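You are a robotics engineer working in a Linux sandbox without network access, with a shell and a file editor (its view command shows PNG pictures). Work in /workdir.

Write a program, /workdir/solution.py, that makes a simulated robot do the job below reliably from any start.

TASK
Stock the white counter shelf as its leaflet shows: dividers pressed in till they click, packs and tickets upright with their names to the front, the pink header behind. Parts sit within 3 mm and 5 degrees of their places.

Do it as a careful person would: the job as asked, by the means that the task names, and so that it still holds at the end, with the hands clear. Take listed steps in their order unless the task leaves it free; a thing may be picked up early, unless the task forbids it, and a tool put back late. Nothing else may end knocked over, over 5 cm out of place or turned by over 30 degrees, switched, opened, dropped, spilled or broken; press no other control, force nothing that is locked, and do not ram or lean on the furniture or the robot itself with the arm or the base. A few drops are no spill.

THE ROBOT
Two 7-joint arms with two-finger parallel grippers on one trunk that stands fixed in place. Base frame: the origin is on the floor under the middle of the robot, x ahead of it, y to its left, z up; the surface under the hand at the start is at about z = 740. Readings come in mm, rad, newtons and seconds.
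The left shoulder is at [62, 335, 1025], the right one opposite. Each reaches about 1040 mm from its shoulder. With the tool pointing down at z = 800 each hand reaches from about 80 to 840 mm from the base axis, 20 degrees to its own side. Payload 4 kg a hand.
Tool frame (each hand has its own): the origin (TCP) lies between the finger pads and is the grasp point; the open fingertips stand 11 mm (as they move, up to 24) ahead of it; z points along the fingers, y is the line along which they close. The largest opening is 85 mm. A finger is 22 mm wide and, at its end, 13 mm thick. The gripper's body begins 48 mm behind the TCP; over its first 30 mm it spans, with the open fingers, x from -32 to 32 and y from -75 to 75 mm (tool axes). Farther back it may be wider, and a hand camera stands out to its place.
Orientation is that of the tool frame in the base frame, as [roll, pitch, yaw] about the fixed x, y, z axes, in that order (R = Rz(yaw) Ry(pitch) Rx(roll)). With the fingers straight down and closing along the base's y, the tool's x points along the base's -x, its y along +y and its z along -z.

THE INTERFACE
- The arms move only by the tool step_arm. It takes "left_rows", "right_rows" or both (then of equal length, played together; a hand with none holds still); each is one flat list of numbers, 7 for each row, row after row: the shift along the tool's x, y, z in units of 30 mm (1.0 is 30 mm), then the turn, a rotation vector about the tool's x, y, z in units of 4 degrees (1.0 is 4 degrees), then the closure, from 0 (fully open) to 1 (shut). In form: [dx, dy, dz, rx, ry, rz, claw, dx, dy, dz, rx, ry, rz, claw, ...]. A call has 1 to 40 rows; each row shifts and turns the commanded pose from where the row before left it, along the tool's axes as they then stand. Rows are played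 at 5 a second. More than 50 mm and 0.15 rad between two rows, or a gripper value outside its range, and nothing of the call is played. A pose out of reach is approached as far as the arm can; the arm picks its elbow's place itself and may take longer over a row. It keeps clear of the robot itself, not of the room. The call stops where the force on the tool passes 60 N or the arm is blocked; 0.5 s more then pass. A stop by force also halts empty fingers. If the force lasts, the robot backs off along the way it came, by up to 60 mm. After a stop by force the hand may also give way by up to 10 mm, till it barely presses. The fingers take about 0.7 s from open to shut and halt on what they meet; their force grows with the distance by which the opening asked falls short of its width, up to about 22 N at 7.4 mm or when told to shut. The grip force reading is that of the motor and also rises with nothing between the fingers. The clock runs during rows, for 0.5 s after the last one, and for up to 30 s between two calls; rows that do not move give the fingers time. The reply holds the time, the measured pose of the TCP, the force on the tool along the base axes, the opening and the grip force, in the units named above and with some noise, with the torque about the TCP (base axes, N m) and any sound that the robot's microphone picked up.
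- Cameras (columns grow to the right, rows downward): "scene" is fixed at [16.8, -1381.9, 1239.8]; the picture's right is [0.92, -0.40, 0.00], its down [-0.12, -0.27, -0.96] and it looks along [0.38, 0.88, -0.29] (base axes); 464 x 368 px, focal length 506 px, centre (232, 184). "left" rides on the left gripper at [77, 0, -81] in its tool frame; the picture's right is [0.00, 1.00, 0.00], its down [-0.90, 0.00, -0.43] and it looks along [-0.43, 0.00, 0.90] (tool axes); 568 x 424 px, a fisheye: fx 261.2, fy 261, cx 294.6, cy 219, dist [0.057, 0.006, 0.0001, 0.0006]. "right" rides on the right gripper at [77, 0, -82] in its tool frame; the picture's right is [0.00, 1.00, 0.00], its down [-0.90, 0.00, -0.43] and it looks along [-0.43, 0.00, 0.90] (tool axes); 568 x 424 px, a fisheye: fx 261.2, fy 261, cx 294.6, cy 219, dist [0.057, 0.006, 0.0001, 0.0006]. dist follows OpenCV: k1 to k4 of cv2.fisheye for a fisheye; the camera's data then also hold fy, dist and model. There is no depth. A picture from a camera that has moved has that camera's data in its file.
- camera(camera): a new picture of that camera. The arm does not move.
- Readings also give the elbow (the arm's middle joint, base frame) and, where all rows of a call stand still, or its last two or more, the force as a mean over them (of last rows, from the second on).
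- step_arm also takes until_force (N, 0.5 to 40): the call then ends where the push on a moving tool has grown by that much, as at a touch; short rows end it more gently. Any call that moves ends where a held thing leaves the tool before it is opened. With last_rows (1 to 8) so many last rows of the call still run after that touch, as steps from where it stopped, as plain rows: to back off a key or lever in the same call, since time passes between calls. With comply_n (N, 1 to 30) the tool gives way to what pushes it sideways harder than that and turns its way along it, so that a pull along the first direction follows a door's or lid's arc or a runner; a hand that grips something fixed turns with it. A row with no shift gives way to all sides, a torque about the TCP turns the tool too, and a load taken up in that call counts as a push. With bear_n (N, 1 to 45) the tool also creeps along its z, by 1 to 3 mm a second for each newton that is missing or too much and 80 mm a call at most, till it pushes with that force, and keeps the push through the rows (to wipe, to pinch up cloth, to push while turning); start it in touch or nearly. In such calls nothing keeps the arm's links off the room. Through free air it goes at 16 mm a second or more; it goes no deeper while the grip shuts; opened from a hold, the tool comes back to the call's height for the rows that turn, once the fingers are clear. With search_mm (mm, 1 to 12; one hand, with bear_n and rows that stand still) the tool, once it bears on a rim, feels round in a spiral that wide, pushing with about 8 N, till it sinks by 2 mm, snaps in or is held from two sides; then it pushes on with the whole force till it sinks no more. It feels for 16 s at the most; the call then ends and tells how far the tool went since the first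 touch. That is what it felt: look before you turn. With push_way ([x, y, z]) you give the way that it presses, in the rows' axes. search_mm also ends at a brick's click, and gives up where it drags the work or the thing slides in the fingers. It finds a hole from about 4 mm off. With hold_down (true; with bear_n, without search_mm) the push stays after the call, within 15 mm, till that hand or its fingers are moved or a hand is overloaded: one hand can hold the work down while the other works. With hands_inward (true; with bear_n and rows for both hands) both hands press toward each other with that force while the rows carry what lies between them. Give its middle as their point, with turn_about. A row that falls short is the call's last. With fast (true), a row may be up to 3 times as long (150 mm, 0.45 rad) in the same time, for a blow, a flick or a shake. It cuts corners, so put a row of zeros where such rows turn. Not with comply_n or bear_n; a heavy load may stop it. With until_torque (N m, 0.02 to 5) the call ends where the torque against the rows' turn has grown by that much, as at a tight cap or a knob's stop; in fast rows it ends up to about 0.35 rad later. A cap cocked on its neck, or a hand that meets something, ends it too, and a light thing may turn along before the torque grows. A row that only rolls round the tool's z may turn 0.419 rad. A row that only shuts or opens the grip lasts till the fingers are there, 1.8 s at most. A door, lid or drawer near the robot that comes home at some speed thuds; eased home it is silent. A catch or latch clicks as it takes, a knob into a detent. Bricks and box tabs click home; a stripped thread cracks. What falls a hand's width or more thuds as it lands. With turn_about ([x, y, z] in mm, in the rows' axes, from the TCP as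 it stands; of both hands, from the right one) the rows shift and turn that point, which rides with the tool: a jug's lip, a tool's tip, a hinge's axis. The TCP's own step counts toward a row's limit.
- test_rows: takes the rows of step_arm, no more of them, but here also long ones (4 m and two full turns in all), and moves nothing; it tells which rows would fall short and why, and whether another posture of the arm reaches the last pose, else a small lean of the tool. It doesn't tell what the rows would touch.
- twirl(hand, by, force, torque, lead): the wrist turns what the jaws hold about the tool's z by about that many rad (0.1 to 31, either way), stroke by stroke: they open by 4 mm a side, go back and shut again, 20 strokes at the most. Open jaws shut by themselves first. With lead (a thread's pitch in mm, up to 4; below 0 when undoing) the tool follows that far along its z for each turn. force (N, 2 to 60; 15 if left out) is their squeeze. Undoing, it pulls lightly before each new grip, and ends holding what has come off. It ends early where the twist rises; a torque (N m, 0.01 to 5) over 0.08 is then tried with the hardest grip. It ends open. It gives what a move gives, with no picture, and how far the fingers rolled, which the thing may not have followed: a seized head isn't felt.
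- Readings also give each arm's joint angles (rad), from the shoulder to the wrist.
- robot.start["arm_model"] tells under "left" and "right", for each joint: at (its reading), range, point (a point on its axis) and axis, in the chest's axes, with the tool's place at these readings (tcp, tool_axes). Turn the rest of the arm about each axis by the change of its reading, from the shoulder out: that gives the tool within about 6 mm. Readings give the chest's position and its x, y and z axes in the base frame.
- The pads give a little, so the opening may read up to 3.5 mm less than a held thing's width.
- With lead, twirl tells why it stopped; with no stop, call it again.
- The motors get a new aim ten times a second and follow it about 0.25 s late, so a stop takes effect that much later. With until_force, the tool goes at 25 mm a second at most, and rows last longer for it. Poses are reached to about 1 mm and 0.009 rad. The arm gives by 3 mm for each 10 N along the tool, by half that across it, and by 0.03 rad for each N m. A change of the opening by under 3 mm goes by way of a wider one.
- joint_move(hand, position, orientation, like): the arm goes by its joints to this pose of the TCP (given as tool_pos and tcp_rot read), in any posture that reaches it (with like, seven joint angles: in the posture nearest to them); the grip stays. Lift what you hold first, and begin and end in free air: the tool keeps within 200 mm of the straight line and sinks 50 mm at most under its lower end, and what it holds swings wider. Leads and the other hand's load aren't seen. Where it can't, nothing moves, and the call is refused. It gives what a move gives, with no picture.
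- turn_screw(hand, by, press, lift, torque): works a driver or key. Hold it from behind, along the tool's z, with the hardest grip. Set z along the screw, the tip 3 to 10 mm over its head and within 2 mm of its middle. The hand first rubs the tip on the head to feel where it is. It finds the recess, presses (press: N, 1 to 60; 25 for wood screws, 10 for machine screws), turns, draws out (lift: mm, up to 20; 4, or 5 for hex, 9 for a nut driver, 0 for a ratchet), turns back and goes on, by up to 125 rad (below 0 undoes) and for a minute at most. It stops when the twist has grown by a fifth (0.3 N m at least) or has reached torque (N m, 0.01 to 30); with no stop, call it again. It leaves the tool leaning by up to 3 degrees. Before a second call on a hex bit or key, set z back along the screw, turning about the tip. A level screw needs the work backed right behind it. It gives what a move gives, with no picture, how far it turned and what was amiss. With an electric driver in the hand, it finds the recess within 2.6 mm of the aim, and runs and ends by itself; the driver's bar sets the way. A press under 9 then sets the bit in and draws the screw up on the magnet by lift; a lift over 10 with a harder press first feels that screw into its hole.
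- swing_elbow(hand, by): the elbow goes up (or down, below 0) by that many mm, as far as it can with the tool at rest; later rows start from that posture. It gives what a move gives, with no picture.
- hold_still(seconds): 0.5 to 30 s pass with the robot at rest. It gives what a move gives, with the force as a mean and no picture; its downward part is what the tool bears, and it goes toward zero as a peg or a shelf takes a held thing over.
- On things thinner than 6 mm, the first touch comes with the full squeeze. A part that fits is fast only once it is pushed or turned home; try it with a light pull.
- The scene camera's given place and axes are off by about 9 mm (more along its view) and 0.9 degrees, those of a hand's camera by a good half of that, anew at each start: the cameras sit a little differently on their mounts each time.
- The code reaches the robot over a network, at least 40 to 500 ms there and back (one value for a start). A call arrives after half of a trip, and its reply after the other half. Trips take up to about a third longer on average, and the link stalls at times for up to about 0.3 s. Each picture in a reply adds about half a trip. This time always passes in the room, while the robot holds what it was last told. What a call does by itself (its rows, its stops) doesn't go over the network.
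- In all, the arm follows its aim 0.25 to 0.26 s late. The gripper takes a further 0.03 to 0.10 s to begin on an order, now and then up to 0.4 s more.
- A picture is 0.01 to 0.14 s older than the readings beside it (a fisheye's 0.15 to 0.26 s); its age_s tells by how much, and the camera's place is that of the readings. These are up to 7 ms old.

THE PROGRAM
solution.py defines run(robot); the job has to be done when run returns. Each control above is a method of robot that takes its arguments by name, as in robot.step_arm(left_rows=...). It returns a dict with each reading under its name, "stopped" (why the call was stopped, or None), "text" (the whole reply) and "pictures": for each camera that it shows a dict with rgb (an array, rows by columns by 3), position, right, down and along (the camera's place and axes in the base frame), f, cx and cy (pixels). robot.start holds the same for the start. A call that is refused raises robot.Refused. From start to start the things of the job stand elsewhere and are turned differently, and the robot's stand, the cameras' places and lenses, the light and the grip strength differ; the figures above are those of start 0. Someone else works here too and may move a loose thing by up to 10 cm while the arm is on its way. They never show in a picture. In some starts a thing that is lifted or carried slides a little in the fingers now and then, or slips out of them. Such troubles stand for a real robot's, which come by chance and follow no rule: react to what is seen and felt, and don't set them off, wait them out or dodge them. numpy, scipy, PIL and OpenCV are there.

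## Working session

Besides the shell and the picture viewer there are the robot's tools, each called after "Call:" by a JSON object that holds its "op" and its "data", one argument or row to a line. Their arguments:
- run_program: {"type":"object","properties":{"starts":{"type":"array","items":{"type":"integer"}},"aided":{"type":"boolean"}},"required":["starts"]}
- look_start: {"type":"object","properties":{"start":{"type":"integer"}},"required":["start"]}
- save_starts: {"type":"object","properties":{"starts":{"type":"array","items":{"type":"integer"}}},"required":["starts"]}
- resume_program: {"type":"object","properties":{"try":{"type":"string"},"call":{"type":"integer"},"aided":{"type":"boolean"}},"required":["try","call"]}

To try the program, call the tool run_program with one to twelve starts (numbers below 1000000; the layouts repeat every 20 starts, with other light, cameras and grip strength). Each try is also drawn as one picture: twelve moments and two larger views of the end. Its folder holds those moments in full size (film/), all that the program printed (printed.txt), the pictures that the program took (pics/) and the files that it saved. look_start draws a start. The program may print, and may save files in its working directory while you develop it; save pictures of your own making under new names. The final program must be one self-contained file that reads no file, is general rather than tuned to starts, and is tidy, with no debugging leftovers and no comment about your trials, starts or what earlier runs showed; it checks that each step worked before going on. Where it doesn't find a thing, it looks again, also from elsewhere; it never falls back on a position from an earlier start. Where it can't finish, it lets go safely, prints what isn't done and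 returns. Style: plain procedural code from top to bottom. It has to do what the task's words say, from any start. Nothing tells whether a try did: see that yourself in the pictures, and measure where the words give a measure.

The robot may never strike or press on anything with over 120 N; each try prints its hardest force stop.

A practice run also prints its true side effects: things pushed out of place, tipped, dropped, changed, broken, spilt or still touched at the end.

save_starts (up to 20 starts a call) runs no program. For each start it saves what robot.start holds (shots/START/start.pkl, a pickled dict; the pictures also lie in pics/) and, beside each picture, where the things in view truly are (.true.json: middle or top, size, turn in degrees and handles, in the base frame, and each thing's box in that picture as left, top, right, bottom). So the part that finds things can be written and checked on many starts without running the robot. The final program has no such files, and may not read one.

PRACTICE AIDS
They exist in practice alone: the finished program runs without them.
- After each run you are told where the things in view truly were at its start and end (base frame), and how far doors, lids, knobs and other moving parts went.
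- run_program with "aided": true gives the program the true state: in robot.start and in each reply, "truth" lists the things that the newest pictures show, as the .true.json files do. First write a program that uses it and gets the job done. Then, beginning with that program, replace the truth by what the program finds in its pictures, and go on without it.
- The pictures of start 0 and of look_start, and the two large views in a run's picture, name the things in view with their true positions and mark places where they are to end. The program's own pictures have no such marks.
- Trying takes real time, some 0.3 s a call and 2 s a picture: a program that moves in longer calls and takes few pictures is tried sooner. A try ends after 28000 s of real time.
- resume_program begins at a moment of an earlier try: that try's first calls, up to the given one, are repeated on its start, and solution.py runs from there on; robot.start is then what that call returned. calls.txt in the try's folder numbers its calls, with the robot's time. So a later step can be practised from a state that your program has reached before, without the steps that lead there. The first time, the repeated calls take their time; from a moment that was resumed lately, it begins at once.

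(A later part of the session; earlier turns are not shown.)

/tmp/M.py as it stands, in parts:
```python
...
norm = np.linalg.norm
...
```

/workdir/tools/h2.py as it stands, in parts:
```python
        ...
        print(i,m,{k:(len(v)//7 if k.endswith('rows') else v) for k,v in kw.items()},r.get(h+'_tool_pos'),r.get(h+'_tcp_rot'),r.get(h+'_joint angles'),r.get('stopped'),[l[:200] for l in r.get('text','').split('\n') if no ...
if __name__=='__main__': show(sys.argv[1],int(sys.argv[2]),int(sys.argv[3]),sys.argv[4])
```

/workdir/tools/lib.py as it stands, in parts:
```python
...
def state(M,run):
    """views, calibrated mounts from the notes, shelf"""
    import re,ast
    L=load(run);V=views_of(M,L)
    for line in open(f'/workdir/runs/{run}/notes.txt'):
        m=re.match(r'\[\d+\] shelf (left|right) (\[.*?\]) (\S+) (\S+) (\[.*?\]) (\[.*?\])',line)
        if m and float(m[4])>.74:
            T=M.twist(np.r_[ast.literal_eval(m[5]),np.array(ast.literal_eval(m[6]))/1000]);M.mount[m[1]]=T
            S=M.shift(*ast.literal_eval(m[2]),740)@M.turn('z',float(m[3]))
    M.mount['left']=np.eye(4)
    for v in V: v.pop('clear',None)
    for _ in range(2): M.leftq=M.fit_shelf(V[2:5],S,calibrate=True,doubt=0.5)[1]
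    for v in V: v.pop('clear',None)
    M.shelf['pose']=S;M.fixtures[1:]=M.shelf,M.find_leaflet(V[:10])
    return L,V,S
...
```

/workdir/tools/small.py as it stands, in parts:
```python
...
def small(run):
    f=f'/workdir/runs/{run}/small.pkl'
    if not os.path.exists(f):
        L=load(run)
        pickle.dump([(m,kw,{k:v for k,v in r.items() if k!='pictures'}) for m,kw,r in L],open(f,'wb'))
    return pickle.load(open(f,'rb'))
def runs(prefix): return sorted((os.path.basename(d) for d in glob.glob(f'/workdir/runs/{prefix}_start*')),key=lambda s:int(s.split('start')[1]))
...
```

Call:
{"op": "run_program", "data": {
  "starts": [0],
  "aided": true
}}

```text
start 0: the program ran to its end; ended at 231 s after 109 calls; force stops 0; side effects: none; picture: runs/019_start0/film.png
truly, at the start (base frame, mm): counter shelf middle [505.0, -152.0, 785.0], turned -93.0 degrees; white travel pack middle [542.0, 261.0, 776.0], turned -68.0 degrees; white travel pack middle [412.0, -422.0, 776.0], turned 171.0 degrees; white lane ticket middle [287.0, -2.0, 766.0], turned -90.0 degrees; yellow travel pack middle [634.0, -508.0, 776.0], turned 81.0 degrees; yellow travel pack middle [440.0, 152.0, 776.0], turned 13.0 degrees; yellow lane ticket middle [287.0, 148.0, 766.0], turned -90.0 degrees; blue travel pack middle [447.0, -547.0, 776.0], turned -80.0 degrees; blue travel pack middle [552.0, 118.0, 776.0], turned -108.0 degrees; blue lane ticket middle [287.0, -77.0, 766.0], turned -90.0 degrees; black travel pack middle [444.0, 268.0, 776.0], turned 85.0 degrees; black travel pack middle [521.0, -431.0, 776.0], turned -60.0 degrees; black lane ticket middle [287.0, 73.0, 766.0], turned -90.0 degrees; pink header board middle [292.0, -475.0, 779.0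], turned -90.0 degrees; lane divider middle [307.0, -185.0, 766.0], turned -103.0 degrees; lane divider middle [325.0, -245.0, 766.0], turned -89.0 degrees
truly, at the end (base frame, mm): counter shelf middle [505.0, -152.0, 785.0], turned -93.0 degrees; white travel pack middle [542.0, 261.0, 776.0], turned -68.0 degrees; white travel pack middle [411.0, -420.0, 776.0], turned 172.0 degrees; white lane ticket middle [287.0, -2.0, 766.0], turned -90.0 degrees; yellow travel pack middle [634.0, -508.0, 776.0], turned 81.0 degrees; yellow travel pack middle [440.0, 152.0, 776.0], turned 13.0 degrees; yellow lane ticket middle [287.0, 148.0, 766.0], turned -90.0 degrees; blue travel pack middle [447.0, -547.0, 776.0], turned -80.0 degrees; blue travel pack middle [552.0, 118.0, 776.0], turned -108.0 degrees; blue lane ticket middle [316.0, 36.0, 746.0], turned -91.0 degrees; black travel pack middle [444.0, 268.0, 776.0], turned 85.0 degrees; black travel pack middle [521.0, -431.0, 776.0], turned -60.0 degrees; black lane ticket middle [287.0, 73.0, 766.0], turned -90.0 degrees; pink header board middle [292.0, -475.0, 779.0], turned -90.0 degrees; lane divider middle [307.0, -185.0, 766.0], turned -103.0 degrees; lane divider middle [358.0, -321.0, 748.0], turned 20.0 degrees
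pack drag [-4.9384417   0.78217233  0.        ] 2 from [412.0, -422.0, 776.0] 171.0 0 to [407.0, -421.0, 776.0] 171.0 0 tool [ 411.4 -422.6  835. ] [ 406.9 -422.1  835.2] [1.3, 0.0, 2.6]
pack drag [ 4.9384417  -0.78217233 -0.        ] 4 from [407.0, -421.0, 776.0] 171.0 0 to [411.0, -421.0, 776.0] 171.0 0 tool [ 407.4 -421.1  835. ] [ 411.4 -421.8  835.1] [-0.7, -1.0, 4.1]
pack drag [-1.25147572 -7.90150672  0.        ] 2 from [411.0, -421.0, 776.0] 171.0 0 to [410.0, -425.0, 776.0] 171.0 0 tool [ 411.9 -421.7  835.2] [ 410.1 -428.6  835.3] [0.6, 1.1, 2.4]
pack drag [ 1.25147572  7.90150672 -0.        ] 5 from [410.0, -425.0, 776.0] 171.0 0 to [411.0, -420.0, 776.0] 172.0 0 tool [ 410.1 -425.1  835.3] [ 412.5 -418.8  835.1] [0.0, -1.2, 3.9]
divider drag (0, 20, 0) 2 from [356.0, -301.0, 766.0] 5.0 25 to [370.0, -301.0, 748.0] 21.0 84 tool [ 356.4 -300.8  780.7] [ 356.5 -280.3  776. ] [0.4, -1.0, 0.2]
divider drag (0, -20, 0) 5 from [370.0, -301.0, 748.0] 21.0 84 to [370.0, -321.0, 748.0] 20.0 84 tool [ 369.8 -300.8  774.6] [ 370.3 -321.2  774.1] [0.5, 1.7, 5.5]
divider drag (-12, 0, 0) 3 from [370.0, -321.0, 748.0] 20.0 84 to [358.0, -321.0, 748.0] 20.0 84 tool [ 371.1 -320.6  774.6] [ 359.5 -320.2  774.4] [1.6, -0.5, 3.4]
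ticket drag (0, 20, 0) 2 from [322.0, 40.0, 746.0] -87.0 103 to [321.0, 49.0, 746.0] -89.0 103 tool [322.6  40.5 773.4] [322.5  60.5 773.4] [0.3, -1.0, 0.7]
ticket drag (0, -20, 0) 5 from [321.0, 49.0, 746.0] -89.0 103 to [320.0, 36.0, 746.0] -90.0 104 tool [321.5  50.3 773.4] [321.2  31.4 772.9] [0.6, 2.7, 4.6]
ticket drag (-12, 0, 0) 3 from [320.0, 36.0, 746.0] -90.0 104 to [316.0, 36.0, 746.0] -91.0 106 tool [319.6  36.1 774. ] [312.4  36.5 774.6] [9.2, 0.5, 0.3]
```

```bash
cd /workdir/tools; cat > check.py <<'EOF'
"""end accuracy from the truth of aided runs (small.pkl), or from the text of a run_program reply"""
import re,ast,sys
import numpy as np
LANES={'white':-144,'yellow':-48,'blue':48,'black':144}
def places(n):
    u=LANES.get(n.split()[0])
    if 'shelf' in n: return [(0,-2,45)]
    if 'divider' in n: return [(96,0,37),(0,0,37),(-96,0,37)]
    if 'pack' in n: return [(u,29,56),(u,-29,56)]
    if 'ticket' in n: return [(u,-75,29)]
    return [(0,68,106)]
def judge(things):
    sh=[t for t in things if 'shelf' in t['name']][0]
    x=np.array([*sh['centre'][:2],np.radians(sh['yaw'])])
    def local(x,t):
        c,s=np.cos(x[2]),np.sin(x[2]);d=np.subtract(t['centre'][:2],x[:2])
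        p=np.array([c*d[0]+s*d[1],-s*d[0]+c*d[1],t['centre'][2]-740]);return min((p-q for q in places(t['name'])),key=np.linalg.norm)
    from scipy.optimize import least_squares
    W=lambda n:2.0 if 'shelf' in n else 1.7 if 'divider' in n else 1.0 if 'ticket' in n else 0.8 if 'header' in n else 0.3
    x=least_squares(lambda x:np.r_[np.concatenate([W(t['name'])*local(x,t)[:2] for t in things]),(np.degrees(x[2])-sh['yaw'])*1.5],x,loss='soft_l1').x
    out=[]
    for t in things:
        a=t['yaw']-np.degrees(x[2]);a=(a+90)%180-90 if 'divider' in t['name'] or 'header' in t['name'] else (a+180)%360-180
        out.append((t['name'],local(x,t),a,t.get('tilt',0),t))
    return x,out
def report(label,things):
    x,out=judge(things);w=max(out,key=lambda o:np.linalg.norm(o[1]));a=max(out,key=lambda o:max(abs(o[2]),o[3]))
    bad=[(o[0],o[1].round(1).tolist(),round(o[2],1),o[3]) for o in out if np.linalg.norm(o[1])>2.4 or max(abs(o[2]),o[3])>3.5]
    print(label,len(out),'things; worst %.1f mm (%s), %.1f deg (%s)'%(np.linalg.norm(w[1]),w[0],max(abs(a[2]),a[3]),a[0]),bad or '')
    return x,out
def final_truth(L):
    d=[]
    for m,kw,r in reversed(L[-16:]):
        for t in r.get('truth',[]):
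            if not any(u['name']==t['name'] and np.linalg.norm(np.subtract(u['centre'],t['centre']))<20 for u in d): d.append(t)
    return d
if __name__=='__main__':
    from small import *
    rows=[]
    for run in runs(sys.argv[1]):
        x,out=report(run,final_truth(small(run)))
        if 'stocked' not in open(f'/workdir/runs/{run}/printed.txt').read(): continue
        ms=[(m[1],ast.literal_eval(m[2])) for l in open(f'/workdir/runs/{run}/notes.txt') for m in [re.match(r'\[\d+\] measure (\w+) pack (\[.*?\]).*',l)] if m][:-8]
        for c in LANES:
            two=sorted([o for o in out if o[0]==c+' travel pack'],key=lambda o:-o[4]['centre'][0])
            mine=[m[1] for m in ms if m[0]==c]
            rows.append((*two[0][1][:2],*two[1][1][:2],*(np.array(mine[-1][:2])-two[1][1][:2])))
    r=np.array(rows);print('rear u v, front u v, measured-true (front) u v');print(r.mean(0).round(2),r.std(0).round(2))
EOF
python check.py 017
```

```text
017_start2 16 things; worst 86.0 mm (yellow travel pack), 179.8 deg (yellow lane ticket) [('yellow travel pack', [0.8, -83.7, -20.0], np.float64(-0.2), 0), ('yellow travel pack', [-3.5, 11.5, 0.0], np.float64(-0.2), 0), ('yellow lane ticket', [0.1, -0.2, 0.0], np.float64(179.8), 0)]
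017_start4 17 things; worst 1.4 mm (yellow lane ticket), 0.6 deg (blue lane ticket) 
017_start7 16 things; worst 1.6 mm (white travel pack), 0.6 deg (white travel pack) 
017_start8 16 things; worst 132.2 mm (lane divider), 89.6 deg (lane divider) [('yellow lane ticket', [-0.2, 6.8, 0.0], np.float64(-0.4), 0), ('lane divider', [12.7, -129.9, -21.0], np.float64(89.6), 87)]
017_start9 16 things; worst 1.4 mm (black travel pack), 0.8 deg (white travel pack) 
017_start10 16 things; worst 1.9 mm (black travel pack), 0.7 deg (white lane ticket) 
017_start12 16 things; worst 2.0 mm (black travel pack), 0.1 deg (pink header board) 
017_start15 16 things; worst 2.0 mm (black travel pack), 0.2 deg (counter shelf) 
017_start16 16 things; worst 2.7 mm (yellow travel pack), 2.1 deg (yellow travel pack) [('yellow travel pack', [-0.0, 2.7, 0.0], np.float64(2.1), 0)]
017_start18 16 things; worst 617.0 mm (black travel pack), 90.0 deg (black travel pack) [('black travel pack', [-595.2, -159.0, -34.0], np.float64(70.6), 90)]
017_start19 16 things; worst 2.3 mm (black travel pack), 0.9 deg (yellow travel pack) 
017_start26 16 things; worst 2.5 mm (black travel pack), 0.1 deg (counter shelf) [('black travel pack', [2.1, -1.3, 0.0], np.float64(0.1), 0)]
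rear u v, front u v, measured-true (front) u v
[ 0.02  0.17  0.06  0.06  0.01 -0.43] [0.9  0.86 0.89 0.79 0.44 0.44]
```

```bash
cd /workdir; grep -h -B3 -A12 "DROPPED" runs/017_start18/notes.txt | tail -24 | cut -c1-200; for f in runs/01[0-7]_start*/notes.txt; do grep -H "held thing left" $f | cut -c1-70; grep -H DROPPED $f | cut -c1-170; done
```

```text
[401] neighbours [('yellow ticket', np.float64(0.85), [0.6, 0.5])]
[401] match black pack False [331.02, 334.14, 775.75] -25.88 0.0 0.44 0.29 [0.78, 0.74, 0.7, 1.04]
[401] match black pack True [323.4, 343.59, 764.24] 155.19 79.38 0.63 0.54 [1.39, 1.41, 1.4, 2.12, 1.1, 1.16, 1.14, 1.02]
[401] again black pack [323.4, 343.59, 764.24] 155.19 79.38 0.58 T[-0.8, 2.3, -0.0] y6 t90
[410] MISHAP the left hand fell short
[421] neighbours [('yellow ticket', np.float64(0.9), [0.6, 0.5])]
[421] match black pack False [333.86, 336.8, 775.75] -112.77 0.0 0.48 0.28 [0.71, 0.76, 0.73, 0.76]
--
[726] route pink header [408.49, -175.39] 42.0 109.5 109.5
[727]    >> stopped in row 31 (right hand): the held thing left the tool; the commanded pose is now th []
[727] MISHAP the part slipped out of the fingers
[728] DROPPED pink header [407.96, -176.41, 881.6] 0.0 NOW [409.0, -177.0, 771.0] yaw -90.0 tilt 0
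[738] neighbours []
[738] match pink header False [410.59, -176.28, 779.0] -90.0 0.0 0.88 0.63 [3.84, 4.45, 3.9, 4.51]
[738] match pink header True [408.42, -176.61, 770.65] -89.95 0.83 0.91 0.9 [4.47, 5.06, 4.46, 5.05]
[738] again pink header [408.42, -176.61, 770.65] -89.95 0.0 0.91 T[0.4, 0.6, 0.4] y-0 t0
[742] fits [0.99, 0.34, 0.47]
[742] hover pink header [0.22, 0.56, -0.0] 0.09 0.99 0.94 T[0.2, 0.0, 0.4] y-0 t0
[746] closed pink header right [-0.02, -0.01, 0.16] 4.1 [-0.2, -0.3, -0.7]
[746] route pink header [437.91, -160.55] 65.0199966430664 109.5 109.5
[758] mouth pink header 0 0 0.04 [-0.03, -0.02, 0.05] [-0.2, 0.7, 0.7] T[0.9, -0.1, 0.0] y1 t0
[758]   then 0.04 [-0.03, -0.02, 0.05] T[0.9, -0.1, 0.0] y1 t0
[764] shelf check [0.47, 0.14] 0.09 0.69
[764] fits [0.92, 0.58, 0.93, 0.54, 0.59, 0.32, 0.39]
runs/010_start0/notes.txt:[124]    >> stopped in row 10 (right hand): 
runs/011_start10/notes.txt:[6]    >> stopped in row 8 (right hand): th
runs/011_start8/notes.txt:[6]    >> stopped in row 8 (right hand): the
runs/011_start8/notes.txt:[12]    >> stopped in row 1 (right hand): th
runs/011_start8/notes.txt:[29]    >> stopped in row 10 (right hand): t
runs/012_start0/notes.txt:[55]    >> stopped in row 5 (right hand): th
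runs/012_start0/notes.txt:[84]    >> stopped in row 5 (right hand): th
runs/014_start3/notes.txt:[169]    >> stopped in row 10 (right hand): 
runs/014_start3/notes.txt:[169] DROPPED divider [580.81, -240.48, 868.53] NOW [579.0, -239.0, 778.0] yaw -89.0 tilt 0
runs/015_start0/notes.txt:[72] DROPPED divider [334.03, -161.44, 841.19] 0.0 NOW [345.0, -174.0, 766.0] yaw -60.0 tilt 0
runs/015_start0/notes.txt:[279] DROPPED divider [407.2, -163.18, 857.92] 0.0 NOW [400.0, -169.0, 782.0] yaw -69.0 tilt 18
runs/015_start0/notes.txt:[413] DROPPED white pack [390.57, -398.07, 850.04] 0.0 NOW [378.0, -418.0, 776.0] yaw 177.0 tilt 0
runs/015_start11/notes.txt:[180]    >> stopped in row 8 (right hand): 
runs/015_start11/notes.txt:[164] DROPPED divider [416.2, -180.85, 858.2] 0.0 NOW [408.0, -181.0, 784.0] yaw -88.0 tilt 18
runs/015_start11/notes.txt:[181] DROPPED divider [408.22, -179.33, 823.56] 0.1 NOW [408.0, -181.0, 784.0] yaw -88.0 tilt 18
runs/015_start11/notes.txt:[412] DROPPED white pack [391.48, -478.51, 851.86] 0.0 NOW [376.0, -483.0, 776.0] yaw -70.0 tilt 0
runs/015_start13/notes.txt:[70] DROPPED divider [342.8, -226.95, 840.29] 0.1 NOW [342.0, -215.0, 766.0] yaw -78.0 tilt 0
runs/015_start13/notes.txt:[116] DROPPED divider [503.4, -113.47, 858.02] 0.0 NOW [508.0, -113.0, 791.0] yaw -101.0 tilt 4
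runs/015_start13/notes.txt:[237] DROPPED white pack [386.78, -421.74, 850.14] 0.0 NOW [351.0, -427.0, 762.0] yaw -89.0 tilt 90
runs/015_start17/notes.txt:[74] DROPPED divider [356.52, -184.76, 840.84] 0.0 NOW [355.0, -184.0, 744.0] yaw 83.0 tilt 96
runs/015_start17/notes.txt:[176] DROPPED divider [502.72, -12.84, 858.44] 0.1 NOW [360.0, -108.0, 766.0] yaw -105.0 tilt 0
runs/015_start17/notes.txt:[281] DROPPED white pack [445.69, -379.0, 850.68] 0.1 NOW [432.0, -370.0, 776.0] yaw -122.0 tilt 0
runs/015_start2/notes.txt:[71] DROPPED divider [319.07, -163.03, 840.92] 0.0 NOW [320.0, -178.0, 744.0] yaw 92.0 tilt 96
runs/015_start2/notes.txt:[134] DROPPED divider [413.5, -29.54, 858.4] 0.0 NOW [399.0, -29.0, 785.0] yaw -64.0 tilt 20
runs/015_start6/notes.txt:[72] DROPPED divider [436.5, -190.77, 841.49] 0.3 NOW [439.0, -128.0, 766.0] yaw -110.0 tilt 0
runs/015_start6/notes.txt:[124] DROPPED divider [525.02, -129.91, 858.78] 0.2 NOW [515.0, -129.0, 784.0] yaw -100.0 tilt 19
runs/015_start6/notes.txt:[266] DROPPED white pack [508.81, -384.01, 850.66] 0.0 NOW [529.0, -383.0, 776.0] yaw -25.0 tilt 0
runs/016_start0/notes.txt:[74] DROPPED divider [377.19, -103.14, 842.28] 0.0 NOW [392.0, -104.0, 766.0] yaw -13.0 tilt 0
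runs/016_start0/notes.txt:[173] DROPPED white pack [391.69, -426.38, 854.58] 0.0 NOW [383.0, -476.0, 762.0] yaw 172.0 tilt 90
runs/016_start10/notes.txt:[85]    >> stopped in row 11 (right hand): 
runs/016_start10/notes.txt:[86] DROPPED blue ticket [424.13, -146.18, 804.91] 0.0 NOW [424.0, -146.0, 774.0] yaw -88.0 tilt 12
runs/016_start24/notes.txt:[72] DROPPED divider [447.64, -123.82, 843.01] 0.0 NOW [463.0, -130.0, 766.0] yaw -19.0 tilt 0
runs/016_start24/notes.txt:[152] DROPPED white pack [493.03, -361.37, 853.3] 0.1 NOW [496.0, -345.0, 776.0] yaw 166.0 tilt 0
runs/016_start26/notes.txt:[73] DROPPED divider [464.62, -29.08, 844.75] 0.0 NOW [477.0, -32.0, 744.0] yaw -12.0 tilt 96
runs/016_start26/notes.txt:[373] DROPPED divider [387.11, 16.01, 758.02] 9.9 NOW [616.0, -193.0, 777.0] yaw -88.0 tilt 0
runs/016_start26/notes.txt:[406] DROPPED white pack [508.34, -353.85, 854.38] 0.0 NOW [514.0, -348.0, 776.0] yaw -39.0 tilt 0
runs/016_start3/notes.txt:[422]    >> stopped in row 9 (left hand): th
runs/016_start3/notes.txt:[654]    >> stopped in row 11 (left hand): t
runs/016_start3/notes.txt:[74] DROPPED divider [385.27, -256.89, 844.19] 0.5 NOW [379.0, -306.0, 752.0] yaw -91.0 tilt 75
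runs/016_start3/notes.txt:[156] DROPPED divider [377.38, -303.81, 754.26] 9.1 NOW [378.0, -325.0, 758.0] yaw -103.0 tilt 68
runs/016_start3/notes.txt:[423] DROPPED divider [370.95, -241.67, 837.1] 0.0 NOW [365.0, -236.0, 744.0] yaw 89.0 tilt 96
runs/016_start3/notes.txt:[655] DROPPED divider [362.91, -238.57, 856.14] 0.0 NOW [373.0, -233.0, 744.0] yaw 90.0 tilt 96
runs/016_start3/notes.txt:[816] DROPPED white pack [443.34, -405.78, 853.33] 0.0 NOW [430.0, -403.0, 776.0] yaw -105.0 tilt 0
runs/016_start5/notes.txt:[151] DROPPED blue ticket [512.58, -164.3, 758.86] 62.0 NOW [512.0, -166.0, 758.0] yaw -88.0 tilt 6
runs/016_start5/notes.txt:[168] DROPPED blue ticket [513.09, -164.34, 759.57] 62.1 NOW [512.0, -166.0, 758.0] yaw -88.0 tilt 6
runs/016_start5/notes.txt:[244] DROPPED yellow ticket [445.32, 174.98, 835.17] 0.1 NOW [443.0, 180.0, 741.0] yaw -79.0 tilt 90
runs/016_start5/notes.txt:[302] DROPPED pink header [444.38, -19.01, 846.66] 0.0 NOW [428.0, -19.0, 747.0] yaw -90.0 tilt 82
runs/016_start8/notes.txt:[72] DROPPED divider [370.55, -173.21, 843.19] 0.0 NOW [362.0, -220.0, 754.0] yaw -107.0 tilt 70
runs/016_start8/notes.txt:[132] DROPPED divider [360.26, -218.87, 754.04] 9.1 NOW [356.0, -240.0, 757.0] yaw -112.0 tilt 71
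runs/016_start8/notes.txt:[775] DROPPED white pack [472.76, -367.32, 854.58] 0.0 NOW [474.0, -382.0, 776.0] yaw -174.0 tilt 0
runs/016_start9/notes.txt:[90]    >> stopped in row 1 (left hand): the
runs/016_start9/notes.txt:[213]    >> stopped in row 4 (left hand): th
runs/016_start9/notes.txt:[72] DROPPED divider [331.68, -196.12, 843.97] 0.1 NOW [328.0, -182.0, 744.0] yaw 107.0 tilt 96
runs/016_start9/notes.txt:[118] DROPPED divider [286.82, -33.07, 757.72] 10.1 NOW [314.0, -260.0, 766.0] yaw -89.0 tilt 0
runs/016_start9/notes.txt:[205] DROPPED divider [286.73, -33.22, 757.91] 9.8 NOW [487.0, -246.0, 777.0] yaw -93.0 tilt 0
runs/016_start9/notes.txt:[230] DROPPED divider [286.88, -32.71, 758.11] 10.0 NOW [487.0, -246.0, 777.0] yaw -93.0 tilt 0
runs/016_start9/notes.txt:[280] DROPPED divider [287.16, -33.47, 757.75] 10.0 NOW [487.0, -246.0, 777.0] yaw -93.0 tilt 0
runs/016_start9/notes.txt:[306] DROPPED divider [287.07, -33.28, 757.77] 10.0 NOW [487.0, -246.0, 777.0] yaw -93.0 tilt 0
runs/016_start9/notes.txt:[382] DROPPED white pack [477.41, -553.6, 852.95] 0.1 NOW [616.0, 258.0, 776.0] yaw -68.0 tilt 0
runs/017_start15/notes.txt:[235]    >> stopped in row 40 (right hand):
runs/017_start15/notes.txt:[236] DROPPED blue pack [369.12, -197.59, 815.75] 0.1 NOW [349.0, -308.0, 776.0] yaw -97.0 tilt 0
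runs/017_start18/notes.txt:[93]    >> stopped in row 17 (right hand): 
runs/017_start18/notes.txt:[369]    >> stopped in row 32 (right hand):
runs/017_start18/notes.txt:[727]    >> stopped in row 31 (right hand):
runs/017_start18/notes.txt:[94] DROPPED divider [379.02, -159.86, 806.7] 0.1 NOW [374.0, -125.0, 744.0] yaw 89.0 tilt 96
runs/017_start18/notes.txt:[370] DROPPED black pack [359.18, 274.14, 816.45] 0.2 NOW [324.0, 343.0, 762.0] yaw -19.0 tilt 90
runs/017_start18/notes.txt:[728] DROPPED pink header [407.96, -176.41, 881.6] 0.0 NOW [409.0, -177.0, 771.0] yaw -90.0 tilt 0
runs/017_start4/notes.txt:[213]    >> stopped in row 22 (right hand): 
runs/017_start4/notes.txt:[214] DROPPED blue pack [461.99, -332.58, 816.55] 0.0 NOW [464.0, -336.0, 776.0] yaw 19.0 tilt 0
runs/017_start8/notes.txt:[91]    >> stopped in row 26 (right hand): t
runs/017_start8/notes.txt:[110]    >> stopped in row 9 (right hand): t
runs/017_start8/notes.txt:[151]    >> stopped in row 33 (right hand): 
runs/017_start8/notes.txt:[92] DROPPED divider [420.47, -198.87, 812.3] 0.0 NOW [405.0, -202.0, 766.0] yaw -94.0 tilt 0
runs/017_start8/notes.txt:[111] DROPPED divider [405.55, -196.92, 807.3] 0.0 NOW [366.0, -96.0, 766.0] yaw -79.0 tilt 0
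runs/017_start8/notes.txt:[152] DROPPED divider [537.23, -21.17, 812.7] 0.0 NOW [563.0, -108.0, 777.0] yaw -93.0 tilt 0
```

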